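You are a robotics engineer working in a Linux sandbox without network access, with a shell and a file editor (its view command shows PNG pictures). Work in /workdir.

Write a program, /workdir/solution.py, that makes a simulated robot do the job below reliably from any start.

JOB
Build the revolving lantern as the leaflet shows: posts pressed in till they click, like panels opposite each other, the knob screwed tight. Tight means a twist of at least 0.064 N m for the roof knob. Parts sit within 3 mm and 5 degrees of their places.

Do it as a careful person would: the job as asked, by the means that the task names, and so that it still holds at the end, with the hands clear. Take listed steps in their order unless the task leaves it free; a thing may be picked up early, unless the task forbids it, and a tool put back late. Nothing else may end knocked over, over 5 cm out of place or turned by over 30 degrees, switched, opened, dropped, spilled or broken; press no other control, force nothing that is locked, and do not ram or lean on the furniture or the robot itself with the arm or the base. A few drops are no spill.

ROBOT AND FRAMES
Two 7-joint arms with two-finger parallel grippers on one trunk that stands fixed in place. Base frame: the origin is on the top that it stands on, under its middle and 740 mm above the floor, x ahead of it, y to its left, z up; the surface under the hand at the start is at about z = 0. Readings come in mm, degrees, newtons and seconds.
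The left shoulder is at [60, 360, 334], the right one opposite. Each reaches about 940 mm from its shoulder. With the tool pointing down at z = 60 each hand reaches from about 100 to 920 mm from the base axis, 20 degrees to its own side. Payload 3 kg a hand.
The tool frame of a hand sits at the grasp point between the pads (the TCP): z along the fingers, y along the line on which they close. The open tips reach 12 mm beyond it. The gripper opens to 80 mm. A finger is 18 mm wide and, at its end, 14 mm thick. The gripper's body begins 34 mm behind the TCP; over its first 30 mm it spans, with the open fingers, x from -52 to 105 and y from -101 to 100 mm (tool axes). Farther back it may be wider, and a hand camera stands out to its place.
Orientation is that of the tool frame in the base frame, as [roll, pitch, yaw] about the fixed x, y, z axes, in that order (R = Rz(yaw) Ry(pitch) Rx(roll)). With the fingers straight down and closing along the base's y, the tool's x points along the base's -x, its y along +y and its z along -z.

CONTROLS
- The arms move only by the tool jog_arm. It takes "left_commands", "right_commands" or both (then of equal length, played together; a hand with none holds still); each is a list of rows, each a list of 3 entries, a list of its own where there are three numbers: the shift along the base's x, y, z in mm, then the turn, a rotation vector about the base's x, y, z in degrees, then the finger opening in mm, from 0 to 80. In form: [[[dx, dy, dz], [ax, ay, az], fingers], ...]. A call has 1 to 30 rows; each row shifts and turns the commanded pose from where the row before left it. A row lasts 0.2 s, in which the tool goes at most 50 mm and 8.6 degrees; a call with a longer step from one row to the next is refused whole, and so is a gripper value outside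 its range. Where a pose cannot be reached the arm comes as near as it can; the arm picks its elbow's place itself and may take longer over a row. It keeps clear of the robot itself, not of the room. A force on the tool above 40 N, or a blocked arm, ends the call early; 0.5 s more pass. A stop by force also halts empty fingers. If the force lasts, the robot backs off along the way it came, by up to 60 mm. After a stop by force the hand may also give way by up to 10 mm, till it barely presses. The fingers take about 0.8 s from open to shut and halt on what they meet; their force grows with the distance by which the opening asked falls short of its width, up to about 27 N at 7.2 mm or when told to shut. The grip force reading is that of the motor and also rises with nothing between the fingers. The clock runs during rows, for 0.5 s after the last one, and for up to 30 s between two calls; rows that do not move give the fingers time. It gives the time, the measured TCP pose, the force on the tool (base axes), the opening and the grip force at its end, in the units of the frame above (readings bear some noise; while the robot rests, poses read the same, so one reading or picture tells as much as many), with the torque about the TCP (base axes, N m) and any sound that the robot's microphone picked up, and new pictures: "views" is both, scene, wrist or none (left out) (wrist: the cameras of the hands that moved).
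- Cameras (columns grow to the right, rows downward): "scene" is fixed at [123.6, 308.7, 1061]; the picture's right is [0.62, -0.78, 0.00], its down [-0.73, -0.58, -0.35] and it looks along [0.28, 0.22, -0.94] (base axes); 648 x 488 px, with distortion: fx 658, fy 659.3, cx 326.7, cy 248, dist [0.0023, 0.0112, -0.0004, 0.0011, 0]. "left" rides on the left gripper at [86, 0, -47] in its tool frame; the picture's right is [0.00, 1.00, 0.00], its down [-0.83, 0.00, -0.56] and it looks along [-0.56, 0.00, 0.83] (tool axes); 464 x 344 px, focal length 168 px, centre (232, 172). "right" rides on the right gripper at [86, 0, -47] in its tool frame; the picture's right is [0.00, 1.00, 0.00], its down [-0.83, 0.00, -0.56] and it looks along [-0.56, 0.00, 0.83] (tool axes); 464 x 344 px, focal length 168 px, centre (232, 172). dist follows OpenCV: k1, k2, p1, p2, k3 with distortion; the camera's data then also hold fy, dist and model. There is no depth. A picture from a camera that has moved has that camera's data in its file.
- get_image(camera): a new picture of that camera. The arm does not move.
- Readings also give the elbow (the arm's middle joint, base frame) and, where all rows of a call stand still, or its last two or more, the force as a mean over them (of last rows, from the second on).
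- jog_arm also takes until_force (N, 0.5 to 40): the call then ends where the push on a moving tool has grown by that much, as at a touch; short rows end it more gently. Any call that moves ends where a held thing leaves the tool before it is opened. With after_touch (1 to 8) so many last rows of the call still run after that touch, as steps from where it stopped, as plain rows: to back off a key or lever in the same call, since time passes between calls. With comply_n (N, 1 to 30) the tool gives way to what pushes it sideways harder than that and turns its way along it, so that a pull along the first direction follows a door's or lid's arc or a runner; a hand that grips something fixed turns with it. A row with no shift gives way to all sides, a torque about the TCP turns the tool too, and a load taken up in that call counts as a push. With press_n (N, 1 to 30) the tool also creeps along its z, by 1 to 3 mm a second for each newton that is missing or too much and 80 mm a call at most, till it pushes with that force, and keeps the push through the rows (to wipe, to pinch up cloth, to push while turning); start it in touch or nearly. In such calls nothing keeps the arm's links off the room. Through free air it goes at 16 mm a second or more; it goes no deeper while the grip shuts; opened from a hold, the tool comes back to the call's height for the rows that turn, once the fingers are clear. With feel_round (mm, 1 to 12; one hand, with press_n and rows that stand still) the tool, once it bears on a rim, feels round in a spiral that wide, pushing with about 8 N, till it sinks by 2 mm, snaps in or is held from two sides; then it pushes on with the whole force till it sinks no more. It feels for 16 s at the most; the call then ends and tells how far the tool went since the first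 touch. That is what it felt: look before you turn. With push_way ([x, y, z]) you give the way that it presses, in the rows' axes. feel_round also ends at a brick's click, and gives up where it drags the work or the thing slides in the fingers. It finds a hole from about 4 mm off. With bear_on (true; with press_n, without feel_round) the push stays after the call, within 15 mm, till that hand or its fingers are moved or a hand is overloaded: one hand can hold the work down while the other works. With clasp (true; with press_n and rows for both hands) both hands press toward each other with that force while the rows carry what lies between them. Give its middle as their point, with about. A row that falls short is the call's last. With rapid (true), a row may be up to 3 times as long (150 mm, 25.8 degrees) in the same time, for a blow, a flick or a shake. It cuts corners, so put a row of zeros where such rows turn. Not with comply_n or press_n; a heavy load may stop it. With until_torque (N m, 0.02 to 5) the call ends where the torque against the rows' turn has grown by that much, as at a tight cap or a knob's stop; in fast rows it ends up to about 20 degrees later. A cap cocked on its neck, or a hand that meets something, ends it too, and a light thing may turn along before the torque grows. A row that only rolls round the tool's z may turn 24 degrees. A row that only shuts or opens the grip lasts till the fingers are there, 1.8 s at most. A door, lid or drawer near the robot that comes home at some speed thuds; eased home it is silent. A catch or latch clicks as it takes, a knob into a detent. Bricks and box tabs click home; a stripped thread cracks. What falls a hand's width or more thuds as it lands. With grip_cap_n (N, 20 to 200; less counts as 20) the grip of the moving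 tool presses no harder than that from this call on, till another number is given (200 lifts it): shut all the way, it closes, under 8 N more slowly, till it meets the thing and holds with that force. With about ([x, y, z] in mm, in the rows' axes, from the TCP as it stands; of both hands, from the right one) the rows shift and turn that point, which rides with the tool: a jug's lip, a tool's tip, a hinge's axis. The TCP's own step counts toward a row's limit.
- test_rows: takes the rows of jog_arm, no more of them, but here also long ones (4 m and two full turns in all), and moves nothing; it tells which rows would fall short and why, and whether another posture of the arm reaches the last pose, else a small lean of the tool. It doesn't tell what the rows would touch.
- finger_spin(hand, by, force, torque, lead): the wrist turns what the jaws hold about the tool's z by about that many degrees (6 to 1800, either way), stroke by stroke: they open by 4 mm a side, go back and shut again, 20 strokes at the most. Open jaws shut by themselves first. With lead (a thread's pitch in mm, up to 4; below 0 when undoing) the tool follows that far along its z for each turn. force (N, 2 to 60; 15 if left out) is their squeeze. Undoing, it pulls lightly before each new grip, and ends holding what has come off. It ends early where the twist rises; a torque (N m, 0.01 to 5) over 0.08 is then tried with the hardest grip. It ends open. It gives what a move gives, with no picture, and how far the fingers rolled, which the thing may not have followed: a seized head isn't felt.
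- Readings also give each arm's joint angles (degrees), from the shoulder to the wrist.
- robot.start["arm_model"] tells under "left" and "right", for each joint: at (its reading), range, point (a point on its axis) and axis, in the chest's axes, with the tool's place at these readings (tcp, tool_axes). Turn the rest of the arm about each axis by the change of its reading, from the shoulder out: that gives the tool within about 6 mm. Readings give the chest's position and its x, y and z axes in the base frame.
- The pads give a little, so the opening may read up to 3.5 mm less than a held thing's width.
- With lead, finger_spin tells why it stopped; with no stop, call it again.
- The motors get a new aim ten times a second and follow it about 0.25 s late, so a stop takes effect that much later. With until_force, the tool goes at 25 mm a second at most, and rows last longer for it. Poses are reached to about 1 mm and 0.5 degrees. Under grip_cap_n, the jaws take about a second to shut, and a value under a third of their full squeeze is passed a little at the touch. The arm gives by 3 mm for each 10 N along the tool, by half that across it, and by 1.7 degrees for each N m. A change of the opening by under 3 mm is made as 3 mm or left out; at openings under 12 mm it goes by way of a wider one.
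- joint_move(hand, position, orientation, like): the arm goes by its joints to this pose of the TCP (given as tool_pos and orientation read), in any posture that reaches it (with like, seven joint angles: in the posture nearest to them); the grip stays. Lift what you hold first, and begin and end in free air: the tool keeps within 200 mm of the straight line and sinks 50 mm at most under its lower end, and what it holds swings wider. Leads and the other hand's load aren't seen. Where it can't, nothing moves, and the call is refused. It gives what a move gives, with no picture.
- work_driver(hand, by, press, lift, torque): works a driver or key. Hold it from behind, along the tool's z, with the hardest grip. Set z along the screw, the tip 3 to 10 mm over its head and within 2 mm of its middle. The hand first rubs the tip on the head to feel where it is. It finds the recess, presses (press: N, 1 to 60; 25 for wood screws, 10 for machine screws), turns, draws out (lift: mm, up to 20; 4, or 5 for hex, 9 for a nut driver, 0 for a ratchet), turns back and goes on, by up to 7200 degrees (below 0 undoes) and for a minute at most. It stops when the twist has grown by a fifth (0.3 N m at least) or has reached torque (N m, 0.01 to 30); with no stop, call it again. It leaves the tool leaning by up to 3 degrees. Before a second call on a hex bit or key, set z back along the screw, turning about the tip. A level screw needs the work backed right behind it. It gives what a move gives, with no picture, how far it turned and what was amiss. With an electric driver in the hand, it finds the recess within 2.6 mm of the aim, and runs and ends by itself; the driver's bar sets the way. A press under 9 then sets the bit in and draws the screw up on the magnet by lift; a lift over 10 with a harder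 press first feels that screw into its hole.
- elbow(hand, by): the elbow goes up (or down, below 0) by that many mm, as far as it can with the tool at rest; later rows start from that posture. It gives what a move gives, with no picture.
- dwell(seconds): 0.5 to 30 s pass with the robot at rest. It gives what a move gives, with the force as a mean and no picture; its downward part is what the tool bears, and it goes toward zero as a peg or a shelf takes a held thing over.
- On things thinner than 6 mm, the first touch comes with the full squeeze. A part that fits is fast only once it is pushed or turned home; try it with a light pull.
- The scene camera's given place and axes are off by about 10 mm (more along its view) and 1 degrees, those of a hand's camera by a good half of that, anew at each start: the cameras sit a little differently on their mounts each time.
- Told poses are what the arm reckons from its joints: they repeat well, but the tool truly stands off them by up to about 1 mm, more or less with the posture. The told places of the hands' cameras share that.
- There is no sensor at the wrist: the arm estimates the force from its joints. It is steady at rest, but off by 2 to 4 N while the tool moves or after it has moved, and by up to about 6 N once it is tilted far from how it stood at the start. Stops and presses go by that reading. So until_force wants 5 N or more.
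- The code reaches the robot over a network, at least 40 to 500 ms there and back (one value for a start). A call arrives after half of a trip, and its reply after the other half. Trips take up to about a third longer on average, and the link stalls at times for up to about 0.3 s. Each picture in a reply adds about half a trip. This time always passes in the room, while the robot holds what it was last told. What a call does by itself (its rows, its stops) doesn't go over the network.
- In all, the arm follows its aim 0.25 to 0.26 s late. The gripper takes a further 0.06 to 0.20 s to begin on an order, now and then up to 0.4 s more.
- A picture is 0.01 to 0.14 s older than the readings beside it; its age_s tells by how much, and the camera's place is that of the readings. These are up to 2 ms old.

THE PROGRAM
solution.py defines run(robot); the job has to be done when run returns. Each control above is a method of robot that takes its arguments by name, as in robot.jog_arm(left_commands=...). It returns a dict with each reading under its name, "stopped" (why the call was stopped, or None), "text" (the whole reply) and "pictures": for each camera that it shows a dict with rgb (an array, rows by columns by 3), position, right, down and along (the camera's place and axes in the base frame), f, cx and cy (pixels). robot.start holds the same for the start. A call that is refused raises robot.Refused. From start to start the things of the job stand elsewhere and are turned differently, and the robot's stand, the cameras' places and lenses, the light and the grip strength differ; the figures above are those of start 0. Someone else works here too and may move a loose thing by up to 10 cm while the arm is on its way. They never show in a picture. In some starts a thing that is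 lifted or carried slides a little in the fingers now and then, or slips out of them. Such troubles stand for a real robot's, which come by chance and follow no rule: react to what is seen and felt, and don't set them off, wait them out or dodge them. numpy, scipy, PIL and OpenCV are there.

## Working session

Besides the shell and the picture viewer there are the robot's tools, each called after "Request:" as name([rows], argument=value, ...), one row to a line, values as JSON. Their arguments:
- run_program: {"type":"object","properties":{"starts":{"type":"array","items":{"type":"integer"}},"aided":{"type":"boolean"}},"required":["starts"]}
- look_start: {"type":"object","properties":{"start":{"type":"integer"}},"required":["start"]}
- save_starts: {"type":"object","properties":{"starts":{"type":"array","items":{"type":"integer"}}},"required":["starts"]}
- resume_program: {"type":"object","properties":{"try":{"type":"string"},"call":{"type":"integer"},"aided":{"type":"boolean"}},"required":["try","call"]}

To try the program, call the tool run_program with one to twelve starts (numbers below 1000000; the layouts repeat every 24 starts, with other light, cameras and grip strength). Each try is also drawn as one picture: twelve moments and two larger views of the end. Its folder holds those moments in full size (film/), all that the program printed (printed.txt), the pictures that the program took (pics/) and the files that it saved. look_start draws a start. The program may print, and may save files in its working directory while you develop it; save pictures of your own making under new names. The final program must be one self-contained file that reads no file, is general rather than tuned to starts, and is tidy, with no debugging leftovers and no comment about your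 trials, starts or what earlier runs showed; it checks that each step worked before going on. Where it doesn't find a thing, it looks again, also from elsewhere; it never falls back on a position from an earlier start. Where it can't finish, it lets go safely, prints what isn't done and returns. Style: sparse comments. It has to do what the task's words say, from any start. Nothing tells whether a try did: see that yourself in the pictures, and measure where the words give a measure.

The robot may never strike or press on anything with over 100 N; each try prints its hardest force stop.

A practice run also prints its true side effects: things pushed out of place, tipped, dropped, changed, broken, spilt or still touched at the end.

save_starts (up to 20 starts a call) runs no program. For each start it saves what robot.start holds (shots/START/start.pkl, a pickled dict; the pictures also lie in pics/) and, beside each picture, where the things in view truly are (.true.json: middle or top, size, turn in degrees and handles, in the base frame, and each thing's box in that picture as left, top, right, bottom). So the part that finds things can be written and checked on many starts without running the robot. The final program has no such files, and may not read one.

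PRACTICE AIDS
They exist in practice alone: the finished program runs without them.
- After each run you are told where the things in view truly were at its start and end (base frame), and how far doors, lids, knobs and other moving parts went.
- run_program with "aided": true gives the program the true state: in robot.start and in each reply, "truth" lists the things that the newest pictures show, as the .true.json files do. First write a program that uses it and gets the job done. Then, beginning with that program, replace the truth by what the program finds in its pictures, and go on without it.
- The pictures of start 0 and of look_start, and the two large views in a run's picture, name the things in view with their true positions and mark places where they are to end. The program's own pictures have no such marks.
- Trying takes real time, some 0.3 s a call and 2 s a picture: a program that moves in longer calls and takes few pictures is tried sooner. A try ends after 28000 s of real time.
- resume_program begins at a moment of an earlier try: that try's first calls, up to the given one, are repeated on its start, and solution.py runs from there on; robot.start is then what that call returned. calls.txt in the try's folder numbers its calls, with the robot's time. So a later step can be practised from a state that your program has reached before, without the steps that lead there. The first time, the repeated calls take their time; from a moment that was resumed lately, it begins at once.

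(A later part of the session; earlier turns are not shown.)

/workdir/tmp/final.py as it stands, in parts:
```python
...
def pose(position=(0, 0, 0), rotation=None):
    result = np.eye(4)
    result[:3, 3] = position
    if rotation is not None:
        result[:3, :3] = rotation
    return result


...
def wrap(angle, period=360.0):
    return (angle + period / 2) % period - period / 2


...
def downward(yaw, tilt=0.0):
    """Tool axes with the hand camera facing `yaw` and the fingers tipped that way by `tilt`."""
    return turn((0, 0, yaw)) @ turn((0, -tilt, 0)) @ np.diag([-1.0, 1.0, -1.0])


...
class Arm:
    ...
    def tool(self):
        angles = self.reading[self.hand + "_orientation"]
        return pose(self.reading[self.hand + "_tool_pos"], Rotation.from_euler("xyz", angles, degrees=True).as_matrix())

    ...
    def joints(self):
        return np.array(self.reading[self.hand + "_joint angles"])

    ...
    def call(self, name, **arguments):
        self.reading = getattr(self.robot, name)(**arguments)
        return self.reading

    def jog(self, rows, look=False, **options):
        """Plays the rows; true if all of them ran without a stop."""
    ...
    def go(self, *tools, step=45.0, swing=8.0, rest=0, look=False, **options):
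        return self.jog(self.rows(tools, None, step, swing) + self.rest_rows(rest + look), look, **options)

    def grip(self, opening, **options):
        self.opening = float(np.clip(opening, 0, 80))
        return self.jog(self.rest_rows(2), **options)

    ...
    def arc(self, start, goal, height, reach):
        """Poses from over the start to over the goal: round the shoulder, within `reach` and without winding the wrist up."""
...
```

```bash
cd /workdir; grep -n -E "^(spin|in |PEEK|    truth picture|    truth lantern b)" runs/050_start15/notes.txt | tail -22 | cut -c1-460; for s in 1 2 3 7 9; do echo == $s; grep -E "^(spin|PEEK)" runs/050_start$s/notes.txt | cut -c1-380; done
```

```text
343:in 22.21 l t694 [439.8 254.4 123.2] F[ 0.4  0.6 -0.5] M[0.02, 0.03, 0.02] gap 3.2/41 stopped in row 27 (left hand): the force on the tool changed by as much as was asked; the commanded pose now lies on the row's line, as far along as the tool got
344:    truth lantern base [403.0, 215.0, 11.0] -41.00 0 [0.0, 22.0]
348:    truth picture drum [399.0, 213.0, 87.0] 96.00 4 [55.0, 119.0]
376:in 132.59 r t756 [361.2 249.5 151.2] F[0.9 0.4 0. ] M[0.15, 0.05, 0.17] gap 27.2/41 stopped in row 9 (right hand): the force on the tool changed by as much as was asked; the commanded pose now lies on the row's line, as far along as the tool got
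377:    truth lantern base [403.0, 215.0, 11.0] -41.00 0 [0.0, 22.0]
378:    truth picture drum [399.0, 213.0, 87.0] 96.00 4 [55.0, 119.0]
384:    truth lantern base [403.0, 215.0, 11.0] -41.00 0 [0.0, 22.0]
385:    truth picture drum [399.0, 213.0, 87.0] 96.00 4 [55.0, 119.0]
394:    truth lantern base [403.0, 215.0, 11.0] -41.00 0 [0.0, 22.0]
395:    truth picture drum [403.0, 215.0, 87.0] 96.00 0 [58.0, 116.0]
428:in 136.79 l t876 [403.3 214.9 193. ] F[-0.2 -1.2  0.6] M[0.27, 0.2, -0.06] gap 21.2/42 stopped in row 7 (left hand): the force on the tool changed by as much as was asked; the commanded pose now lies on the row's line, as far along as the tool got
429:    truth lantern base [403.0, 215.0, 11.0] -41.00 0 [0.0, 22.0]
430:    truth picture drum [403.0, 215.0, 87.0] 96.00 0 [58.0, 116.0]
435:PEEK roof [([403.0, 215.0, 11.0], 0), ([403.0, 215.0, 87.0], 0)]
507:in 203.52 l t1185 [402.2 214.6 216.9] F[ 1.6 -0.2 -1.2] M[0.12, 0.3, -0.03] gap 24.4/41 stopped in row 5 (left hand): the force on the tool changed by as much as was asked; the commanded pose now lies on the row's line, as far along as the tool got
508:spin l t1254 [402.6 214.3 216.6] F[ 2.2 -1.4 -2.3] M[0.18, 0.21, -0.15] gap 38.8/0 fingers rolled: 1180.0 | strokes: 7
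509:spin l t1319 [401.8 214.9 214.1] F[ 1.6 -0.5 -1.3] M[0.05, 0.1, -0.2] gap 38.8/0 fingers rolled: 900.0 | strokes: 6
510:spin l t1342 [401.9 213.4 213.9] F[ 1.7 -0.3 -1.3] M[0.12, 0.26, -0.05] gap 38.8/0 fingers rolled: 64.0 | strokes: 3 | stopped: the twist at the wrist rose to the torque asked for
511:spin l t1356 [402.2 213.8 213.5] F[ 2.3  0.3 -1.1] M[0.1, 0.09, -0.11] gap 39.2/0 fingers rolled: 2.0 | strokes: 2 | stopped: the twist at the wrist rose to the torque asked for
532:    truth lantern base [402.0, 214.0, 11.0] -43.00 0 [0.0, 22.0]
533:    truth picture drum [398.0, 213.0, 87.0] 95.00 4 [56.0, 118.0]
538:PEEK knob [([402.0, 214.0, 11.0], 0), ([398.0, 213.0, 87.0], 4)]
== 1
PEEK roof [([326.0, -86.0, 11.0], 0), ([326.0, -85.0, 87.0], 0)]
spin r t1050 [325.2 -85.1 218.2] F[-1.8  1.3 -0.5] M[-0.08, -0.24, 0.15] gap 39.7/0 fingers rolled: 1090.0 | strokes: 7
spin r t1117 [325.4 -85.1 215.8] F[-1.8  0.4 -0.7] M[-0.1, -0.26, 0.03] gap 38.6/0 fingers rolled: 900.0 | strokes: 6
spin r t1142 [325.6 -85.  215.1] F[-0.4 -0.2 -0.1] M[0.08, -0.1, 0.02] gap 38.6/0 fingers rolled: 142.0 | strokes: 3 | stopped: the twist at the wrist rose to the torque asked for
spin r t1154 [325.4 -85.1 215.1] F[-0.6 -0.4 -0.4] M[-0.02, -0.23, 0.12] gap 38.6/0 fingers rolled: 2.0 | strokes: 2 | stopped: the twist at the wrist rose to the torque asked for
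PEEK knob [([325.0, -86.0, 11.0], 0), ([326.0, -85.0, 87.0], 0)]
== 2
PEEK roof [([241.0, -70.0, 11.0], 0), ([242.0, -71.0, 87.0], 0)]
spin r t1249 [240.9 -69.  218.4] F[1.5 1.8 1.5] M[0.02, 0.18, -0.14] gap 39.7/0 fingers rolled: 1030.0 | strokes: 7
spin r t1315 [240.  -70.9 215.6] F[ 0.6 -0.2  1.4] M[0.18, 0.03, -0.13] gap 38.4/0 fingers rolled: 900.0 | strokes: 6
spin r t1350 [240.8 -71.3 216.2] F[1.  1.  0.7] M[-0.01, 0.01, -0.13] gap 38.1/0 fingers rolled: 209.0 | strokes: 4 | stopped: the twist at the wrist rose to the torque asked for
spin r t1362 [240.8 -71.  216.3] F[-0.9  0.   1.9] M[0.12, -0.17, -0.19] gap 39.4/0 fingers rolled: 11.0 | strokes: 2 | stopped: the twist at the wrist rose to the torque asked for
PEEK knob [([241.0, -70.0, 11.0], 0), ([242.0, -70.0, 87.0], 0)]
== 3
PEEK roof [([242.0, -11.0, 11.0], 0), ([242.0, -12.0, 87.0], 0)]
spin r t996 [241.1 -11.2 216.2] F[ 1.  -0.7  2.2] M[0.25, 0.13, -0.18] gap 38.9/0 fingers rolled: 1070.0 | strokes: 7
spin r t1060 [240.3 -10.9 213.2] F[ 2.4 -2.7  2.7] M[0.39, 0.11, 0.12] gap 38.9/0 fingers rolled: 900.0 | strokes: 6
spin r t1094 [240.7 -11.7 212.6] F[ 0.9 -1.4 -0.2] M[0.48, 0.06, -0.01] gap 38.9/0 fingers rolled: 184.0 | strokes: 4 | stopped: the twist at the wrist rose to the torque asked for
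spin r t1106 [240.9 -12.2 212.4] F[ 2.  -1.5  1.2] M[0.4, 0.12, -0.24] gap 39.2/0 fingers rolled: 2.0 | strokes: 2 | stopped: the twist at the wrist rose to the torque asked for
PEEK knob [([241.0, -13.0, 11.0], 0), ([242.0, -13.0, 87.0], 0)]
== 7
PEEK roof [([228.0, -20.0, 11.0], 0), ([228.0, -21.0, 87.0], 0)]
spin r t1380 [227.8 -20.  217.9] F[-0.4 -0.6  0.6] M[0.23, 0.0, -0.06] gap 38.6/0 fingers rolled: 990.0 | strokes: 7
spin r t1446 [227.6 -20.7 216.3] F[ 2.5 -0.8 -0.2] M[0.26, 0.26, -0.14] gap 38.6/0 fingers rolled: 900.0 | strokes: 6
spin r t1482 [227.3 -19.8 215.3] F[0.4 0.9 0.6] M[0.04, -0.03, -0.12] gap 38.6/0 fingers rolled: 251.0 | strokes: 4 | stopped: the twist at the wrist rose to the torque asked for
spin r t1495 [227.4 -19.9 215.3] F[ 0.6  1.9 -1.6] M[-0.05, 0.09, -0.06] gap 38.6/0 fingers rolled: 2.0 | strokes: 2 | stopped: the twist at the wrist rose to the torque asked for
PEEK knob [([228.0, -20.0, 11.0], 0), ([228.0, -21.0, 87.0], 0)]
== 9
PEEK roof [([198.0, -59.0, 11.0], 0), ([199.0, -61.0, 87.0], 0)]
spin l t1061 [198.5 -58.9 216.9] F[0.3 1.3 0.1] M[-0.2, 0.05, 0.02] gap 38.6/0 fingers rolled: 1060.0 | strokes: 7
spin l t1129 [199.2 -59.2 215.4] F[-0.2 -0.3  1.1] M[0.09, 0.04, -0.09] gap 38.6/0 fingers rolled: 900.0 | strokes: 6
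spin l t1163 [199.2 -59.8 214.8] F[ 0.3  0.3 -1.4] M[0.07, 0.29, -0.08] gap 38.6/0 fingers rolled: 184.0 | strokes: 4 | stopped: the twist at the wrist rose to the torque asked for
spin l t1175 [198.9 -59.3 214.8] F[0.  0.  0.2] M[-0.03, 0.12, -0.13] gap 38.9/0 fingers rolled: 2.0 | strokes: 2 | stopped: the twist at the wrist rose to the torque asked for
PEEK knob [([198.0, -59.0, 11.0], 0), ([199.0, -61.0, 87.0], 0)]
```

```bash
cd /workdir; cat > solution.py <<'EOF'
def run(robot):
    def T(tag,r=None):
        p=robot.get_image(camera='left')
        d=[(t['name'][:9],t['centre'],t['yaw'],t['tilt']) for t in p.get('truth',[]) if t['name'] in('picture drum','lantern base','roof knob','brass spindle','lantern roof')]
        print(tag,d,(r or {}).get('fingers rolled'),(r or {}).get('stopped'),(r or {}).get('left_tool_pos'),flush=True)
    T('start')
    for i in range(8):
        r=robot.finger_spin(hand='left',by=360,force=15,torque=0.096,lead=1.0); T('spin%d'%i,r)
        if r['stopped']: break
    r=robot.finger_spin(hand='left',by=60,force=15,torque=0.128,lead=1.0); T('last',r)
    print(r['text'])
EOF
```

```text
(no output)
```

Request:
resume_program(try="050_start15", call=655, aided=true)

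```text
start 15: the program ran to its end; ended at 1380 s after 15 calls; force stops 0; side effects: none; picture: runs/051_start15/film.png
truly, at the start (base frame, mm): lantern base middle [261.0, 185.0, 11.0], turned -43.0 degrees; red lantern panel middle [352.0, 675.0, 59.0], turned -90.0 degrees; yellow lantern panel middle [432.0, 675.0, 59.0], turned -90.0 degrees; red lantern panel middle [392.0, 675.0, 59.0], turned -90.0 degrees; yellow lantern panel middle [472.0, 675.0, 59.0], turned -90.0 degrees; round lamp middle [549.0, 682.0, 12.0], turned 122.0 degrees; brass spindle middle [213.0, 554.0, 56.0], turned -87.0 degrees; picture drum middle [417.0, 193.0, 29.0], turned 48.0 degrees; top frame middle [244.0, 396.0, 6.0], turned 12.0 degrees; lantern roof middle [420.0, 395.0, 36.0], turned 81.0 degrees; grooved post middle [392.0, 562.0, 75.0], turned -87.0 degrees; grooved post middle [347.0, 560.0, 75.0], turned -87.0 degrees; grooved post middle [302.0, 558.0, 75.0], turned -87.0 degrees; grooved post middle [258.0, 556.0, 75.0], turned -87.0 degrees; roof knob middle [184.0, 617.0, 13.0], turned 11.0 degrees; feed guide middle [421.0, -45.0, 46.0], turned -90.0 degrees
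truly, at the end (base frame, mm): lantern base middle [402.0, 215.0, 11.0], turned -42.0 degrees; yellow lantern panel middle [432.0, 674.0, 59.0], turned -88.0 degrees; top frame middle [402.0, 215.0, 138.0], turned -133.0 degrees; lantern roof middle [402.0, 215.0, 172.0], turned 48.0 degrees; roof knob middle [402.0, 215.0, 215.0], turned 149.0 degrees; lantern leaflet middle [617.0, 302.0, 133.0], turned -90.0 degrees; bronze bush middle [305.0, 50.0, 11.0], turned -90.0 degrees; fluted roller middle [345.0, -45.0, 81.0], turned -90.0 degrees; bronze bush middle [235.0, 50.0, 11.0], turned -90.0 degrees; feed guide middle [421.0, -45.0, 46.0], turned -90.0 degrees; ringed roller middle [255.0, -45.0, 70.0], turned -90.0 degrees; roller holder middle [330.0, -45.0, 12.0], turned -90.0 degrees; post holder middle [302.0, 558.0, 10.0], turned 93.0 degrees
), ('picture d', [403.0, 215.0, 87.0], 96.0, 0), ('lantern r', [401.0, 214.0, 172.0], 48.0, 0), ('roof knob', [401.0, 214.0, 219.0], 147.0, 0)] 360.0 None [401.7, 214.2, 216.5]
spin2 [('lantern b', [403.0, 215.0, 11.0], -41.0, 0), ('brass spi', [404.0, 215.0, 72.0], 80.0, 0), ('picture d', [403.0, 215.0, 87.0], 96.0, 0), ('lantern r', [402.0, 215.0, 172.0], 48.0, 0), ('roof knob', [402.0, 215.0, 218.0], 147.0, 0)] 360.0 None [401.6, 214.6, 216.0]
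spin3 [('lantern b', [403.0, 215.0, 11.0], -41.0, 0), ('brass spi', [404.0, 215.0, 72.0], 80.0, 0), ('picture d', [403.0, 215.0, 87.0], 96.0, 0), ('lantern r', [401.0, 215.0, 172.0], 48.0, 0), ('roof knob', [401.0, 215.0, 217.0], 146.0, 0)] 360.0 None [401.5, 214.2, 215.2]
spin4 [('lantern b', [403.0, 215.0, 11.0], -41.0, 0), ('brass spi', [404.0, 215.0, 72.0], 80.0, 0), ('picture d', [403.0, 215.0, 87.0], 96.0, 0), ('lantern r', [402.0, 215.0, 172.0], 48.0, 0), ('roof knob', [402.0, 215.0, 216.0], 145.0, 0)] 360.0 None [402.1, 214.6, 215.0]
spin5 [('lantern b', [403.0, 215.0, 11.0], -41.0, 0), ('brass spi', [404.0, 215.0, 72.0], 80.0, 0), ('picture d', [403.0, 215.0, 87.0], 96.0, 0), ('lantern r', [402.0, 215.0, 172.0], 49.0, 0), ('roof knob', [402.0, 215.0, 215.0], 153.0, 0)] 329.0 the twist at the wrist rose to the torque asked for [402.3, 215.1, 215.5]
last [('lantern b', [402.0, 215.0, 11.0], -42.0, 0), ('brass spi', [403.0, 215.0, 72.0], 80.0, 0), ('picture d', [403.0, 215.0, 87.0], 95.0, 0), ('lantern r', [402.0, 215.0, 172.0], 48.0, 0), ('roof knob', [402.0, 215.0, 215.0], 149.0, 0)] 2.0 the twist at the wrist rose to the torque asked for [402.5, 214.9, 215.5]
clock: 1380.1
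left_tool_pos: [402.5, 214.9, 215.5]
left_orientation: [-177.5, -1.3, 75.2]
left_wrist_force: [0.9, -0.2, -0.4]
left_mean force: [0.95, -0.15, -0.37]
left_moment: [0.01, 0.14, -0.11]
left_finger_gap: 38.8
left_grasp_force: 0.0
left_joint angles: [38.5, -19.2, -16.1, 157.0, -8.7, 44.5, -75.0]
left_elbow: [51.9, 396.0, 659.0]
right_tool_pos: [-25.1, -832.2, 380.0]
right_orientation: [179.9, -9.9, 79.8]
right_wrist_force: [0.5, -1.1, 0.2]
right_mean force: [0.55, -1.11, 0.21]
right_moment: [0.17, 0.21, -0.12]
right_finger_gap: 17.2
right_grasp_force: 0.0
right_joint angles: [-94.8, -7.6, -5.2, 118.3, -0.5, 79.1, 0.5]
right_elbow: [49.0, -399.2, 658.0]
chest position: [-0.1, 0.2, 334.1]
chest axes: [[1.0, 0.0, 0.0], [0.0, 1.0, 0.0], [0.0, 0.0, 1.0]]
fingers rolled: 2.0
strokes: 2
stopped: the twist at the wrist rose to the torque asked for
```

```bash
cd /workdir; cat runs/051_start15/printed.txt | cut -c1-330 | head -4; cat > solution.py <<'EOF'
def run(robot):
    def T(tag,r=None):
        p=robot.get_image(camera='left')
        d={t['name'][:9]:t for t in p.get('truth',[])}
        s=' '.join('%s %s y%s t%s'%(k[:3]+k[-1],d[k]['centre'],d[k]['yaw'],d[k]['tilt']) for k in('lantern b','picture d','lantern r','roof knob') if k in d)
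        print(tag,s,(r or {}).get('fingers rolled'),((r or {}).get('stopped') or '')[-18:],(r or {}).get('left_tool_pos'),flush=True)
        return d.get('picture d',{}).get('tilt',0)>2
    T('start')
    for i in range(4):
        r=robot.finger_spin(hand='left',by=1800,force=15,torque=0.096,lead=1.0)
        if T('spin%d'%i,r): return
        if r['stopped']: break
    for k in range(8):
        r=robot.finger_spin(hand='left',by=60,force=15,torque=0.128,lead=1.0)
        if T('hard',r): return
        r=robot.finger_spin(hand='left',by=-150,force=15,lead=-1.0)
        if T('undo',r): return
        r=robot.finger_spin(hand='left',by=1800,force=15,torque=0.096,lead=1.0)
        if T('soft',r): return
EOF
```

```text
start [('lantern b', [403.0, 215.0, 11.0], -41.0, 0), ('brass spi', [404.0, 215.0, 72.0], 80.0, 0), ('picture d', [403.0, 215.0, 87.0], 96.0, 0), ('lantern r', [402.0, 215.0, 172.0], 48.0, 0), ('roof knob', [402.0, 215.0, 221.0], 149.0, 0)] None None None
spin0 [('lantern b', [403.0, 215.0, 11.0], -41.0, 0), ('brass spi', [404.0, 215.0, 72.0], 80.0, 0), ('picture d', [403.0, 215.0, 87.0], 96.0, 0), ('lantern r', [401.0, 214.0, 172.0], 48.0, 0), ('roof knob', [401.0, 214.0, 220.0], 148.0, 0)] 360.0 None [402.5, 214.6, 217.1]
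spin1 [('lantern b', [403.0, 215.0, 11.0], -41.0, 0), ('brass spi', [404.0, 215.0, 72.0], 80.0, 0), ('picture d', [403.0, 215.0, 87.0], 96.0, 0), ('lantern r', [401.0, 214.0, 172.0], 48.0, 0), ('roof knob', [401.0, 214.0, 219.0], 147.0, 0)] 360.0 None [401.7, 214.2, 216.5]
spin2 [('lantern b', [403.0, 215.0, 11.0], -41.0, 0), ('brass spi', [404.0, 215.0, 72.0], 80.0, 0), ('picture d', [403.0, 215.0, 87.0], 96.0, 0), ('lantern r', [402.0, 215.0, 172.0], 48.0, 0), ('roof knob', [402.0, 215.0, 218.0], 147.0, 0)] 360.0 None [401.6, 214.6, 216.0]
```

Request:
resume_program(try="050_start15", call=655, aided=true)

```text
start 15: the program ran to its end; ended at 1694 s after 55 calls; force stops 0; side effects: none; picture: runs/052_start15/film.png
truly, at the start (base frame, mm): lantern base middle [261.0, 185.0, 11.0], turned -43.0 degrees; red lantern panel middle [352.0, 675.0, 59.0], turned -90.0 degrees; yellow lantern panel middle [432.0, 675.0, 59.0], turned -90.0 degrees; red lantern panel middle [392.0, 675.0, 59.0], turned -90.0 degrees; yellow lantern panel middle [472.0, 675.0, 59.0], turned -90.0 degrees; round lamp middle [549.0, 682.0, 12.0], turned 122.0 degrees; brass spindle middle [213.0, 554.0, 56.0], turned -87.0 degrees; picture drum middle [417.0, 193.0, 29.0], turned 48.0 degrees; top frame middle [244.0, 396.0, 6.0], turned 12.0 degrees; lantern roof middle [420.0, 395.0, 36.0], turned 81.0 degrees; grooved post middle [392.0, 562.0, 75.0], turned -87.0 degrees; grooved post middle [347.0, 560.0, 75.0], turned -87.0 degrees; grooved post middle [302.0, 558.0, 75.0], turned -87.0 degrees; grooved post middle [258.0, 556.0, 75.0], turned -87.0 degrees; roof knob middle [184.0, 617.0, 13.0], turned 11.0 degrees; feed guide middle [421.0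, -45.0, 46.0], turned -90.0 degrees
truly, at the end (base frame, mm): lantern base middle [402.0, 214.0, 11.0], turned -43.0 degrees; yellow lantern panel middle [432.0, 674.0, 59.0], turned -88.0 degrees; red lantern panel middle [363.0, 250.0, 76.0], turned -133.0 degrees; top frame middle [402.0, 214.0, 138.0], turned -133.0 degrees; lantern roof middle [402.0, 214.0, 172.0], turned 49.0 degrees; grooved post middle [399.0, 290.0, 78.0], turned -132.0 degrees; grooved post middle [326.0, 211.0, 78.0], turned -132.0 degrees; roof knob middle [402.0, 214.0, 215.0], turned 156.0 degrees; lantern leaflet middle [617.0, 302.0, 133.0], turned -90.0 degrees; juice strainer middle [390.0, 50.0, 13.0], turned -90.0 degrees; bronze bush middle [305.0, 50.0, 11.0], turned -90.0 degrees; fluted roller middle [345.0, -45.0, 81.0], turned -90.0 degrees; bronze bush middle [235.0, 50.0, 11.0], turned -90.0 degrees; feed guide middle [421.0, -45.0, 46.0], turned -90.0 degrees; ringed roller middle [255.0, -45.0, 70.0], turned -90.0 degrees; roller holder middle [330.0, -45.0, 12.0], turned -90.0 degrees
soft lanb [402.0, 214.0, 11.0] y-43.0 t0 lanr [402.0, 214.0, 172.0] y48.0 t0 roob [402.0, 214.0, 215.0] y154.0 t0 138.0 e torque asked for [402.4, 214.2, 213.5]
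hard lanb [402.0, 214.0, 11.0] y-43.0 t0 lanr [402.0, 215.0, 172.0] y48.0 t0 roob [402.0, 215.0, 215.0] y150.0 t0 2.0 e torque asked for [402.8, 214.7, 213.4]
undo lanb [402.0, 214.0, 11.0] y-43.0 t0 lanr [402.0, 214.0, 177.0] y49.0 t0 roob [402.0, 214.0, 220.0] y-80.0 t0 -130.0  and is still held [402.1, 214.6, 218.1]
soft lanb [402.0, 214.0, 11.0] y-43.0 t0 lanr [402.0, 214.0, 172.0] y48.0 t0 roob [402.0, 214.0, 215.0] y150.0 t0 114.0 e torque asked for [401.2, 213.4, 218.7]
hard lanb [402.0, 214.0, 11.0] y-43.0 t0 lanr [402.0, 214.0, 172.0] y49.0 t0 roob [402.0, 214.0, 215.0] y150.0 t0 2.0 e torque asked for [401.3, 213.5, 218.8]
undo lanb [402.0, 214.0, 11.0] y-43.0 t0 lanr [402.0, 214.0, 172.0] y50.0 t0 roob [402.0, 214.0, 216.0] y-60.0 t0 -150.0  [402.4, 214.1, 218.7]
soft lanb [402.0, 214.0, 11.0] y-43.0 t0 lanr [402.0, 214.0, 172.0] y49.0 t0 roob [402.0, 214.0, 215.0] y155.0 t0 137.0 e torque asked for [402.3, 213.7, 218.4]
hard lanb [402.0, 214.0, 11.0] y-43.0 t0 lanr [402.0, 214.0, 172.0] y48.0 t0 roob [402.0, 214.0, 215.0] y150.0 t0 11.0 e torque asked for [402.0, 213.6, 218.7]
undo lanb [402.0, 214.0, 11.0] y-43.0 t0 lanr [402.0, 214.0, 172.0] y49.0 t0 roob [402.0, 214.0, 216.0] y-61.0 t0 -150.0  [401.8, 213.6, 219.1]
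soft lanb [402.0, 214.0, 11.0] y-43.0 t0 lanr [402.0, 214.0, 172.0] y48.0 t0 roob [402.0, 214.0, 215.0] y154.0 t0 145.0 e torque asked for [402.0, 213.7, 219.2]
hard lanb [402.0, 214.0, 11.0] y-43.0 t0 lanr [402.0, 214.0, 172.0] y48.0 t0 roob [402.0, 214.0, 215.0] y150.0 t0 2.0 e torque asked for [401.9, 213.7, 219.2]
undo lanb [402.0, 214.0, 11.0] y-43.0 t0 lanr [402.0, 214.0, 172.0] y49.0 t0 roob [402.0, 214.0, 216.0] y-60.0 t0 -150.0  [402.2, 213.6, 219.6]
soft lanb [402.0, 214.0, 11.0] y-43.0 t0 lanr [402.0, 214.0, 172.0] y45.0 t0 roob [402.0, 214.0, 215.0] y155.0 t0 148.0 e torque asked for [402.2, 213.5, 219.2]
hard lanb [402.0, 214.0, 11.0] y-43.0 t0 lanr [402.0, 214.0, 172.0] y49.0 t0 roob [402.0, 214.0, 215.0] y150.0 t0 2.0 e torque asked for [402.1, 213.4, 219.2]
undo lanb [402.0, 214.0, 11.0] y-43.0 t0 lanr [402.0, 214.0, 172.0] y50.0 t0 roob [402.0, 214.0, 216.0] y-60.0 t0 -150.0  [401.9, 214.0, 219.6]
soft lanb [402.0, 214.0, 11.0] y-43.0 t0 lanr [402.0, 214.0, 172.0] y49.0 t0 roob [402.0, 214.0, 215.0] y156.0 t0 146.0 e torque asked for [401.9, 214.0, 219.3]
```

```bash
cd /workdir; cat runs/052_start15/printed.txt | cut -c1-300
```

```text
start lanb [403.0, 215.0, 11.0] y-41.0 t0 lanr [402.0, 215.0, 172.0] y48.0 t0 roob [402.0, 215.0, 221.0] y149.0 t0 None  None
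spin0 lanb [403.0, 215.0, 11.0] y-41.0 t0 lanr [402.0, 215.0, 172.0] y48.0 t0 roob [402.0, 215.0, 218.0] y48.0 t0 1180.0  [403.0, 215.0, 215.0]
spin1 lanb [403.0, 215.0, 11.0] y-41.0 t0 lanr [402.0, 215.0, 172.0] y48.0 t0 roob [402.0, 215.0, 215.0] y-132.0 t0 900.0  [403.0, 214.6, 212.9]
spin2 lanb [403.0, 215.0, 11.0] y-41.0 t0 lanr [402.0, 215.0, 172.0] y49.0 t0 roob [402.0, 215.0, 215.0] y156.0 t0 71.0 e torque asked for [402.5, 214.7, 212.3]
hard lanb [402.0, 214.0, 11.0] y-42.0 t0 lanr [402.0, 214.0, 172.0] y47.0 t0 roob [402.0, 214.0, 215.0] y148.0 t0 2.0 e torque asked for [402.4, 214.4, 212.1]
undo lanb [402.0, 214.0, 11.0] y-42.0 t0 lanr [403.0, 214.0, 172.0] y49.0 t0 roob [403.0, 214.0, 216.0] y-66.0 t0 -150.0  [402.7, 213.8, 213.4]
soft lanb [402.0, 214.0, 11.0] y-43.0 t0 lanr [403.0, 214.0, 172.0] y47.0 t0 roob [403.0, 214.0, 215.0] y148.0 t0 134.0 e torque asked for [402.6, 213.9, 212.9]
hard lanb [402.0, 214.0, 11.0] y-43.0 t0 lanr [403.0, 214.0, 172.0] y48.0 t0 roob [403.0, 214.0, 215.0] y149.0 t0 2.0 e torque asked for [402.9, 214.2, 212.8]
undo lanb [402.0, 214.0, 11.0] y-43.0 t0 lanr [402.0, 214.0, 172.0] y49.0 t0 roob [402.0, 214.0, 216.0] y-61.0 t0 -150.0  [402.6, 214.0, 213.5]
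soft lanb [402.0, 214.0, 11.0] y-43.0 t0 lanr [402.0, 214.0, 172.0] y48.0 t0 roob [402.0, 214.0, 215.0] y151.0 t0 136.0 e torque asked for [402.7, 213.9, 213.2]
hard lanb [402.0, 214.0, 11.0] y-43.0 t0 lanr [402.0, 215.0, 172.0] y48.0 t0 roob [402.0, 215.0, 215.0] y149.0 t0 2.0 e torque asked for [402.6, 214.3, 213.1]
undo lanb [402.0, 214.0, 11.0] y-43.0 t0 lanr [402.0, 214.0, 172.0] y49.0 t0 roob [402.0, 214.0, 216.0] y-61.0 t0 -150.0  [402.1, 214.4, 213.5]
soft lanb [402.0, 214.0, 11.0] y-43.0 t0 lanr [402.0, 214.0, 172.0] y48.0 t0 roob [402.0, 214.0, 215.0] y154.0 t0 138.0 e torque asked for [402.4, 214.2, 213.5]
hard lanb [402.0, 214.0, 11.0] y-43.0 t0 lanr [402.0, 215.0, 172.0] y48.0 t0 roob [402.0, 215.0, 215.0] y150.0 t0 2.0 e torque asked for [402.8, 214.7, 213.4]
undo lanb [402.0, 214.0, 11.0] y-43.0 t0 lanr [402.0, 214.0, 177.0] y49.0 t0 roob [402.0, 214.0, 220.0] y-80.0 t0 -130.0  and is still held [402.1, 214.6, 218.1]
soft lanb [402.0, 214.0, 11.0] y-43.0 t0 lanr [402.0, 214.0, 172.0] y48.0 t0 roob [402.0, 214.0, 215.0] y150.0 t0 114.0 e torque asked for [401.2, 213.4, 218.7]
hard lanb [402.0, 214.0, 11.0] y-43.0 t0 lanr [402.0, 214.0, 172.0] y49.0 t0 roob [402.0, 214.0, 215.0] y150.0 t0 2.0 e torque asked for [401.3, 213.5, 218.8]
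undo lanb [402.0, 214.0, 11.0] y-43.0 t0 lanr [402.0, 214.0, 172.0] y50.0 t0 roob [402.0, 214.0, 216.0] y-60.0 t0 -150.0  [402.4, 214.1, 218.7]
soft lanb [402.0, 214.0, 11.0] y-43.0 t0 lanr [402.0, 214.0, 172.0] y49.0 t0 roob [402.0, 214.0, 215.0] y155.0 t0 137.0 e torque asked for [402.3, 213.7, 218.4]
hard lanb [402.0, 214.0, 11.0] y-43.0 t0 lanr [402.0, 214.0, 172.0] y48.0 t0 roob [402.0, 214.0, 215.0] y150.0 t0 11.0 e torque asked for [402.0, 213.6, 218.7]
undo lanb [402.0, 214.0, 11.0] y-43.0 t0 lanr [402.0, 214.0, 172.0] y49.0 t0 roob [402.0, 214.0, 216.0] y-61.0 t0 -150.0  [401.8, 213.6, 219.1]
soft lanb [402.0, 214.0, 11.0] y-43.0 t0 lanr [402.0, 214.0, 172.0] y48.0 t0 roob [402.0, 214.0, 215.0] y154.0 t0 145.0 e torque asked for [402.0, 213.7, 219.2]
hard lanb [402.0, 214.0, 11.0] y-43.0 t0 lanr [402.0, 214.0, 172.0] y48.0 t0 roob [402.0, 214.0, 215.0] y150.0 t0 2.0 e torque asked for [401.9, 213.7, 219.2]
undo lanb [402.0, 214.0, 11.0] y-43.0 t0 lanr [402.0, 214.0, 172.0] y49.0 t0 roob [402.0, 214.0, 216.0] y-60.0 t0 -150.0  [402.2, 213.6, 219.6]
soft lanb [402.0, 214.0, 11.0] y-43.0 t0 lanr [402.0, 214.0, 172.0] y45.0 t0 roob [402.0, 214.0, 215.0] y155.0 t0 148.0 e torque asked for [402.2, 213.5, 219.2]
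hard lanb [402.0, 214.0, 11.0] y-43.0 t0 lanr [402.0, 214.0, 172.0] y49.0 t0 roob [402.0, 214.0, 215.0] y150.0 t0 2.0 e torque asked for [402.1, 213.4, 219.2]
undo lanb [402.0, 214.0, 11.0] y-43.0 t0 lanr [402.0, 214.0, 172.0] y50.0 t0 roob [402.0, 214.0, 216.0] y-60.0 t0 -150.0  [401.9, 214.0, 219.6]
soft lanb [402.0, 214.0, 11.0] y-43.0 t0 lanr [402.0, 214.0, 172.0] y49.0 t0 roob [402.0, 214.0, 215.0] y156.0 t0 146.0 e torque asked for [401.9, 214.0, 219.3]
```

```bash
cd /workdir; cat > dev/e17.py <<'EOF'
def run(robot):
    R=Arm(robot,'right'); L=Arm(robot,'left')
    goal=pose((260,50,190),downward(49))
    R.go(*R.arc(R.tool,goal,380,560),goal,look=True)
    def T(tag,r=None):
        p=robot.get_image(camera='left')
        d={t['name'][:9]:t for t in p.get('truth',[])}
        s=' '.join('%s %s y%.0f t%s'%(k[:3]+k[-1],np.int_(d[k]['centre']),d[k]['yaw'],d[k]['tilt']) for k in('lantern b','picture d','lantern r','roof knob') if k in d)
        r=r or L.reading
        print(tag,s,'rel %.0f'%wrap(d['roof knob']['yaw']-d['lantern r']['yaw']),r.get('fingers rolled'),r.get('strokes'),(r.get('stopped') or '')[-18:],r['left_tool_pos'],r['left_orientation'],'t%.0f'%r['clock'],flush=True)
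        return d.get('picture d',{}).get('tilt',0)>2
    T('start')
    for i in range(4):
        r=L.call('finger_spin',hand='left',by=1800,force=15,torque=0.03,lead=1.0)
        if T('spin%d'%i,r): return
        if r['stopped']: break
    for tq in (0.03,0.05,0.064,0.08,0.08,0.096,0.128,0.16):
        r=L.call('finger_spin',hand='left',by=60,force=15,torque=tq,lead=1.0)
        if T('tq %.3f'%tq,r): return
    print(r['text'])
EOF
./mk e17
```

```text
(no output)
```

Request:
resume_program(try="050_start15", call=655, aided=true)

```text
start 15: the program ran to its end; ended at 1404 s after 9 calls; force stops 0; side effects: none; picture: runs/053_start15/film.png
truly, at the start (base frame, mm): lantern base middle [261.0, 185.0, 11.0], turned -43.0 degrees; red lantern panel middle [352.0, 675.0, 59.0], turned -90.0 degrees; yellow lantern panel middle [432.0, 675.0, 59.0], turned -90.0 degrees; red lantern panel middle [392.0, 675.0, 59.0], turned -90.0 degrees; yellow lantern panel middle [472.0, 675.0, 59.0], turned -90.0 degrees; round lamp middle [549.0, 682.0, 12.0], turned 122.0 degrees; brass spindle middle [213.0, 554.0, 56.0], turned -87.0 degrees; picture drum middle [417.0, 193.0, 29.0], turned 48.0 degrees; top frame middle [244.0, 396.0, 6.0], turned 12.0 degrees; lantern roof middle [420.0, 395.0, 36.0], turned 81.0 degrees; grooved post middle [392.0, 562.0, 75.0], turned -87.0 degrees; grooved post middle [347.0, 560.0, 75.0], turned -87.0 degrees; grooved post middle [302.0, 558.0, 75.0], turned -87.0 degrees; grooved post middle [258.0, 556.0, 75.0], turned -87.0 degrees; roof knob middle [184.0, 617.0, 13.0], turned 11.0 degrees; feed guide middle [421.0, -45.0, 46.0], turned -90.0 degrees
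truly, at the end (base frame, mm): lantern base middle [403.0, 215.0, 11.0], turned -41.0 degrees; red lantern panel middle [443.0, 180.0, 76.0], turned -131.0 degrees; yellow lantern panel middle [432.0, 674.0, 59.0], turned -88.0 degrees; red lantern panel middle [363.0, 250.0, 76.0], turned -131.0 degrees; yellow lantern panel middle [438.0, 255.0, 76.0], turned -41.0 degrees; round lamp middle [403.0, 215.0, 26.0], turned 27.0 degrees; picture drum middle [399.0, 213.0, 87.0], turned 96.0 degrees; top frame middle [402.0, 215.0, 138.0], turned -131.0 degrees; lantern roof middle [401.0, 214.0, 172.0], turned 48.0 degrees; grooved post middle [479.0, 220.0, 78.0], turned -132.0 degrees; grooved post middle [398.0, 291.0, 78.0], turned -131.0 degrees; grooved post middle [327.0, 210.0, 78.0], turned -131.0 degrees; grooved post middle [408.0, 138.0, 78.0], turned 139.0 degrees; roof knob middle [401.0, 214.0, 219.0], turned -72.0 degrees; ringed roller middle [255.0, -45.0, 70.0], turned -90.0 degrees; fluted roller middle [345.0, -45.0, 81.0], turned -90.0 degrees
start lanb [403 215  11] y-41 t0 picd [403 215  87] y96 t0 lanr [402 215 173] y48 t1 roob [403 215 222] y149 t1 rel 101 None None ng as the tool got [402.4, 214.6, 217.0] [179.3, -1.3, -151.3] t1185
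spin0 lanb [403 215  11] y-41 t0 picd [403 215  87] y96 t0 lanr [402 215 172] y48 t0 roob [402 215 220] y146 t0 rel 98 357.0 11  [402.9, 215.1, 214.7] [-179.7, 1.3, 28.4] t1271
spin1 lanb [403 215  11] y-41 t0 picd [403 215  87] y96 t0 lanr [401 215 172] y49 t0 roob [401 215 219] y-134 t0 rel 177 280.0 9  [400.9, 215.6, 214.1] [-178.4, 1.3, 49.0] t1336
spin2 lanb [403 215  11] y-41 t0 picd [399 213  87] y96 t4 lanr [401 214 172] y48 t0 roob [401 214 219] y-72 t0 rel -120 298.0 9  [400.6, 214.2, 213.7] [179.7, 2.1, -6.9] t1403
```

```bash
cd /workdir; head -14 runs/053_start15/printed.txt | cut -c1-300
```

```text
start lanb [403 215  11] y-41 t0 picd [403 215  87] y96 t0 lanr [402 215 173] y48 t1 roob [403 215 222] y149 t1 rel 101 None None ng as the tool got [402.4, 214.6, 217.0] [179.3, -1.3, -151.3] t1185
spin0 lanb [403 215  11] y-41 t0 picd [403 215  87] y96 t0 lanr [402 215 172] y48 t0 roob [402 215 220] y146 t0 rel 98 357.0 11  [402.9, 215.1, 214.7] [-179.7, 1.3, 28.4] t1271
spin1 lanb [403 215  11] y-41 t0 picd [403 215  87] y96 t0 lanr [401 215 172] y49 t0 roob [401 215 219] y-134 t0 rel 177 280.0 9  [400.9, 215.6, 214.1] [-178.4, 1.3, 49.0] t1336
spin2 lanb [403 215  11] y-41 t0 picd [399 213  87] y96 t4 lanr [401 214 172] y48 t0 roob [401 214 219] y-72 t0 rel -120 298.0 9  [400.6, 214.2, 213.7] [179.7, 2.1, -6.9] t1403
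```

```bash
cd /workdir; grep -n '"knob"' src/*.py | grep -v h_build | cut -c1-260; grep -n "def settle" -A22 src/g_handle.py; cat > dev/e17.py <<'EOF'
def run(robot):
    R=Arm(robot,'right'); L=Arm(robot,'left')
    goal=pose((260,50,190),downward(49))
    R.go(*R.arc(R.tool,goal,380,560),goal,look=True)
    def T(tag,r=None):
        p=robot.get_image(camera='left')
        d={t['name'][:9]:t for t in p.get('truth',[])}
        s=' '.join('%s %s y%.0f t%s'%(k[:3]+k[-1],np.int_(d[k]['centre']),d[k]['yaw'],d[k]['tilt']) for k in('lantern b','picture d','lantern r','roof knob') if k in d)
        r=r or L.reading
        print(tag,s,r['left_tool_pos'],r['left_orientation'],np.int_(L.joints),L.gap,r['left_grasp_force'],'t%.0f'%r['clock'],flush=True)
        return d.get('picture d',{}).get('tilt',0)>2
    def P(tag):
        r=L.reading; print('   ',tag,r['left_tool_pos'],r['left_orientation'],np.int_(L.joints),L.gap,r['left_grasp_force'],r['stopped'])
    T('start'); L.opening=20.
    def roll(by,dz=0):
        n=int(np.ceil(abs(by)/23)); ax=L.tool[:3,2]
        return [[[0,0,dz/n],(ax*by/n).tolist(),L.opening]]*n
    z=L.tool[2,3]
    for i in range(5):
        by=min(180,50-L.joints[6]) if i==0 else 180
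        L.jog(roll(by/2,-by/720)); P('half'); L.jog(roll(by/2,-by/720)); P('roll'); z-=by/360
        L.grip(32); P('open')
        L.jog(roll(-180)); P('back')
        y=np.degrees(np.arctan2(-L.tool[0,1],L.tool[1,1]))
        L.go(pose((402.8,214.8,z),downward(y)),rest=1); P('centred')
        L.grip(21)
        if T('shut'): return
EOF
./mk e17
```

```text
src/c_parts.py:143:          "knob": knob_shape(), "rack": slab_shape(112, 22, 19), "stand": slab_shape(40, 75, 22)}
src/c_parts.py:148:        "roof": 0.62, "knob": 0.62}
src/c_parts.py:149:MIDDLE = {"lamp": 11.0, "spindle": 52.0, "drum": 28.0, "post": 68.0, "panel": 54.0, "frame": 6.0, "roof": 20.0, "knob": 12.0}
src/f_find.py:53:    "knob": [(circle(5, 13, 6), YELLOW, 1), (circle(30, 13), GOLD, -1), (circle(30, 0), WOOD, 0.5)],
src/f_find.py:71:    "knob": (MARKS["knob"], [0], rests("knob", 92, 13, 30)),
src/f_find.py:83:END_FOR_END, BRASSY = [(0, 0, 0), (180, 0, 0)], ("post", "spindle", "knob", "panel", "roof")
src/g_handle.py:30:         "knob": ([(0, 0, 14.5)], 26, 44, (0,), ROUND),
src/g_look.py:91:        for kind in ("base", "frame", "roof", "rack", "stand", "drum", "lamp", "knob"):
src/g_look.py:94:            share, thing.frame = survey.locate(kind, table > 0, contents, fallen=kind == "knob")
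src/g_right.py:24:        ways.append((yaw, tilt, tilt, 5 * (crosswise and thing.kind == "knob"),
src/g_right.py:99:            plan = direct and self.choose(thing, seats, 22 if movable and (thing.fallen or thing.kind == "knob") else 56)
134:    def settle(self, arm, goal, look=False, **options):
135-        for _ in range(3):
136-            arm.go(goal, step=35, rest=1, look=look, **options)
137-            self.check_load()
138-            if apart(arm.tool, goal) < 3 and not arm.reading["stopped"]:
139-                return
140-            if arm.reading["stopped"]:
141-                break
142-        self.note("short", arm=arm)
143-        raise Blocked("the %s hand could not get to %s" % (arm.hand, goal[:3, 3].round()))
144-
145-    def park(self, arm):
146-        self.unwind(arm)
147-        self.travel(arm, self.polar(arm, 150 if arm.hand == "left" else -100, 480, 360, -30), 360)
148-        self.unwind(arm, 75 if arm.hand == "left" else 20)
149-
150-    def unwind(self, arm, twist=75):
151-        """Brings an elbow that has swung out back over its shoulder."""
152-        self.note("posture", arm.hand, arm.swivel(), arm.joints.round(), arm.solve([arm.tool])[0][0].round())
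153-        if (arm.swivel() > 85 or abs(arm.joints[2]) > twist) and not self.load:
154-            arm.go(moved(arm.tool, max(380 - arm.tool[2, 3], 1) * UP))
155-            bearing, radius = arm.bearing(arm.tool[:3, 3])
156-            if arm.tool[2, 3] > 300:
```

Request:
resume_program(try="050_start15", call=655, aided=true)

```text
start 15: the program ran to its end; ended at 1240 s after 38 calls; force stops 0; side effects: lt knob is still touched; picture: runs/054_start15/film.png
truly, at the start (base frame, mm): lantern base middle [261.0, 185.0, 11.0], turned -43.0 degrees; red lantern panel middle [352.0, 675.0, 59.0], turned -90.0 degrees; yellow lantern panel middle [432.0, 675.0, 59.0], turned -90.0 degrees; red lantern panel middle [392.0, 675.0, 59.0], turned -90.0 degrees; yellow lantern panel middle [472.0, 675.0, 59.0], turned -90.0 degrees; round lamp middle [549.0, 682.0, 12.0], turned 122.0 degrees; brass spindle middle [213.0, 554.0, 56.0], turned -87.0 degrees; picture drum middle [417.0, 193.0, 29.0], turned 48.0 degrees; top frame middle [244.0, 396.0, 6.0], turned 12.0 degrees; lantern roof middle [420.0, 395.0, 36.0], turned 81.0 degrees; grooved post middle [392.0, 562.0, 75.0], turned -87.0 degrees; grooved post middle [347.0, 560.0, 75.0], turned -87.0 degrees; grooved post middle [302.0, 558.0, 75.0], turned -87.0 degrees; grooved post middle [258.0, 556.0, 75.0], turned -87.0 degrees; roof knob middle [184.0, 617.0, 13.0], turned 11.0 degrees; feed guide middle [421.0, -45.0, 46.0], turned -90.0 degrees
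truly, at the end (base frame, mm): lantern base middle [403.0, 215.0, 11.0], turned -41.0 degrees; red lantern panel middle [444.0, 180.0, 76.0], turned -131.0 degrees; yellow lantern panel middle [432.0, 674.0, 59.0], turned -88.0 degrees; red lantern panel middle [363.0, 250.0, 76.0], turned -131.0 degrees; yellow lantern panel middle [438.0, 256.0, 76.0], turned -41.0 degrees; round lamp middle [403.0, 215.0, 26.0], turned 27.0 degrees; picture drum middle [403.0, 215.0, 87.0], turned 96.0 degrees; top frame middle [403.0, 215.0, 138.0], turned -132.0 degrees; lantern roof middle [403.0, 215.0, 172.0], turned 47.0 degrees; grooved post middle [479.0, 220.0, 78.0], turned -132.0 degrees; grooved post middle [398.0, 291.0, 78.0], turned -131.0 degrees; grooved post middle [327.0, 210.0, 78.0], turned -131.0 degrees; grooved post middle [408.0, 138.0, 78.0], turned 139.0 degrees; roof knob middle [403.0, 215.0, 219.0], turned 142.0 degrees; ringed roller middle [255.0, -45.0, 70.0], turned -90.0 degrees; fluted roller middle [345.0, -45.0, 81.0], turned -90.0 degrees
120.5] [  4 -20  20 158  10  42 -44] 32.4 0.1 None
    back [402.4, 214.4, 215.9] [178.8, 0.9, -59.7] [-27 -30  53 156  32  49 118] 32.4 0.0 None
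    centred [402.5, 214.4, 215.8] [178.8, 0.9, -60.2] [-27 -30  53 156  32  49 118] 32.4 0.0 None
shut lanb [403 215  11] y-41 t0 picd [403 215  87] y96 t0 lanr [402 215 172] y48 t0 roob [402 215 221] y-39 t0 [402.5, 214.3, 215.8] [178.9, 0.9, -60.2] [-27 -30  53 156  32  49 118] 24.4 19.8 t1213
    half [402.6, 214.2, 215.7] [179.1, -1.1, -150.2] [-10 -23  35 157  19  44  38] 24.4 19.7 None
    roll [402.5, 214.7, 215.5] [-178.9, -0.6, 119.9] [  4 -20  20 158  10  43 -45] 24.4 19.6 None
    open [402.5, 214.7, 215.4] [-178.9, -0.6, 120.1] [  4 -20  20 158  10  42 -45] 32.4 0.0 None
    back [402.4, 214.4, 215.2] [179.2, 0.5, -59.7] [-26 -30  53 156  32  48 118] 32.4 0.1 None
    centred [402.9, 214.5, 216.4] [180.0, 0.0, -60.2] [-26 -30  52 157  33  47 118] 32.4 0.1 None
shut lanb [403 215  11] y-41 t0 picd [403 215  87] y96 t0 lanr [403 215 172] y48 t0 roob [403 215 220] y142 t0 [403.0, 214.5, 216.4] [-179.9, 0.0, -60.2] [-26 -30  52 157  33  47 118] 24.8 19.4 t1222
    half [403.1, 214.5, 216.1] [179.9, -0.1, -150.4] [ -9 -23  34 158  19  43  38] 24.8 19.8 None
    roll [403.2, 214.5, 215.9] [179.9, -0.1, 119.7] [  6 -20  17 158   9  41 -43] 24.8 19.8 None
    open [403.0, 214.5, 214.9] [179.9, -0.1, 119.9] [  6 -20  17 158   9  41 -43] 31.6 0.1 None
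    back [402.9, 214.7, 215.4] [179.9, 0.3, -61.5] [-25 -29  51 157  31  47 118] 31.6 0.1 None
    centred [402.7, 214.7, 215.3] [-179.6, 0.1, -61.9] [-24 -29  51 157  31  46 117] 31.6 0.0 None
shut lanb [403 215  11] y-41 t0 picd [403 215  87] y96 t0 lanr [403 215 172] y46 t0 roob [403 215 220] y-38 t0 [402.7, 214.9, 215.2] [-179.8, -0.3, -61.9] [-24 -29  51 157  32  46 117] 24.4 20.0 t1231
    half [402.8, 215.0, 215.2] [-179.5, 0.3, -152.3] [ -8 -23  34 158  19  42  36] 24.4 20.0 None
    roll [402.6, 214.5, 215.0] [179.7, 0.4, 117.8] [  7 -20  17 159   9  40 -45] 24.4 20.2 None
    open [402.5, 214.6, 214.9] [179.3, 0.6, 117.9] [  7 -20  17 159   9  40 -45] 32.4 0.1 None
    back [402.4, 214.8, 214.8] [-179.0, -0.4, -61.6] [-23 -29  50 158  31  45 118] 32.4 0.1 None
    centred [402.9, 214.9, 214.8] [179.9, -0.4, -62.0] [-25 -29  51 157  32  46 116] 32.4 0.2 None
shut lanb [403 215  11] y-41 t0 picd [403 215  87] y96 t0 lanr [403 215 172] y47 t0 roob [403 215 219] y142 t0 [402.9, 214.9, 214.7] [179.9, -0.4, -62.0] [-25 -29  51 157  32  46 116] 24.4 19.5 t1240
```

```bash
cd /workdir; cat runs/054_start15/printed.txt | cut -c1-260
```

```text
start lanb [403 215  11] y-41 t0 picd [403 215  87] y96 t0 lanr [402 215 173] y48 t1 roob [403 215 222] y149 t1 [402.4, 214.6, 217.0] [179.3, -1.3, -151.3] [ -1 -21  25 157  13  43  41] 24.4 41.0 t1185
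    half [402.5, 214.5, 217.3] [179.0, -1.5, -155.5] [  0 -20  24 157  12  44  37] 24.8 25.1 None
    roll [402.6, 214.5, 217.2] [179.1, -1.4, -159.9] [  0 -20  24 157  12  44  33] 24.8 24.9 None
    open [402.5, 214.5, 217.1] [179.1, -1.4, -160.0] [  0 -20  24 157  12  44  33] 31.6 0.0 None
    back [402.3, 214.3, 217.0] [178.8, 1.2, -59.6] [-28 -30  54 156  32  49 118] 31.6 0.0 None
    centred [402.2, 214.5, 217.1] [179.1, 0.5, -59.8] [-27 -30  53 156  33  49 118] 31.6 0.1 None
shut lanb [403 215  11] y-41 t0 picd [403 215  87] y96 t0 lanr [402 214 172] y48 t0 roob [402 214 221] y141 t0 [402.2, 214.6, 216.9] [179.2, 0.5, -59.8] [-27 -30  53 156  33  49 118] 24.4 19.8 t1204
    half [402.4, 214.6, 216.6] [179.4, -0.6, -149.7] [-10 -23  35 157  19  44  38] 24.4 20.1 None
    roll [402.3, 214.4, 216.6] [-179.7, -0.6, 120.4] [  4 -20  20 158  10  42 -44] 24.4 20.4 None
    open [402.4, 214.4, 216.6] [-179.2, -0.8, 120.5] [  4 -20  20 158  10  42 -44] 32.4 0.1 None
    back [402.4, 214.4, 215.9] [178.8, 0.9, -59.7] [-27 -30  53 156  32  49 118] 32.4 0.0 None
    centred [402.5, 214.4, 215.8] [178.8, 0.9, -60.2] [-27 -30  53 156  32  49 118] 32.4 0.0 None
shut lanb [403 215  11] y-41 t0 picd [403 215  87] y96 t0 lanr [402 215 172] y48 t0 roob [402 215 221] y-39 t0 [402.5, 214.3, 215.8] [178.9, 0.9, -60.2] [-27 -30  53 156  32  49 118] 24.4 19.8 t1213
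    half [402.6, 214.2, 215.7] [179.1, -1.1, -150.2] [-10 -23  35 157  19  44  38] 24.4 19.7 None
    roll [402.5, 214.7, 215.5] [-178.9, -0.6, 119.9] [  4 -20  20 158  10  43 -45] 24.4 19.6 None
    open [402.5, 214.7, 215.4] [-178.9, -0.6, 120.1] [  4 -20  20 158  10  42 -45] 32.4 0.0 None
    back [402.4, 214.4, 215.2] [179.2, 0.5, -59.7] [-26 -30  53 156  32  48 118] 32.4 0.1 None
    centred [402.9, 214.5, 216.4] [180.0, 0.0, -60.2] [-26 -30  52 157  33  47 118] 32.4 0.1 None
shut lanb [403 215  11] y-41 t0 picd [403 215  87] y96 t0 lanr [403 215 172] y48 t0 roob [403 215 220] y142 t0 [403.0, 214.5, 216.4] [-179.9, 0.0, -60.2] [-26 -30  52 157  33  47 118] 24.8 19.4 t1222
    half [403.1, 214.5, 216.1] [179.9, -0.1, -150.4] [ -9 -23  34 158  19  43  38] 24.8 19.8 None
    roll [403.2, 214.5, 215.9] [179.9, -0.1, 119.7] [  6 -20  17 158   9  41 -43] 24.8 19.8 None
    open [403.0, 214.5, 214.9] [179.9, -0.1, 119.9] [  6 -20  17 158   9  41 -43] 31.6 0.1 None
    back [402.9, 214.7, 215.4] [179.9, 0.3, -61.5] [-25 -29  51 157  31  47 118] 31.6 0.1 None
    centred [402.7, 214.7, 215.3] [-179.6, 0.1, -61.9] [-24 -29  51 157  31  46 117] 31.6 0.0 None
shut lanb [403 215  11] y-41 t0 picd [403 215  87] y96 t0 lanr [403 215 172] y46 t0 roob [403 215 220] y-38 t0 [402.7, 214.9, 215.2] [-179.8, -0.3, -61.9] [-24 -29  51 157  32  46 117] 24.4 20.0 t1231
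    half [402.8, 215.0, 215.2] [-179.5, 0.3, -152.3] [ -8 -23  34 158  19  42  36] 24.4 20.0 None
    roll [402.6, 214.5, 215.0] [179.7, 0.4, 117.8] [  7 -20  17 159   9  40 -45] 24.4 20.2 None
    open [402.5, 214.6, 214.9] [179.3, 0.6, 117.9] [  7 -20  17 159   9  40 -45] 32.4 0.1 None
    back [402.4, 214.8, 214.8] [-179.0, -0.4, -61.6] [-23 -29  50 158  31  45 118] 32.4 0.1 None
    centred [402.9, 214.9, 214.8] [179.9, -0.4, -62.0] [-25 -29  51 157  32  46 116] 32.4 0.2 None
shut lanb [403 215  11] y-41 t0 picd [403 215  87] y96 t0 lanr [403 215 172] y47 t0 roob [403 215 219] y142 t0 [402.9, 214.9, 214.7] [179.9, -0.4, -62.0] [-25 -29  51 157  32  46 116] 24.4 19.5 t1240
```

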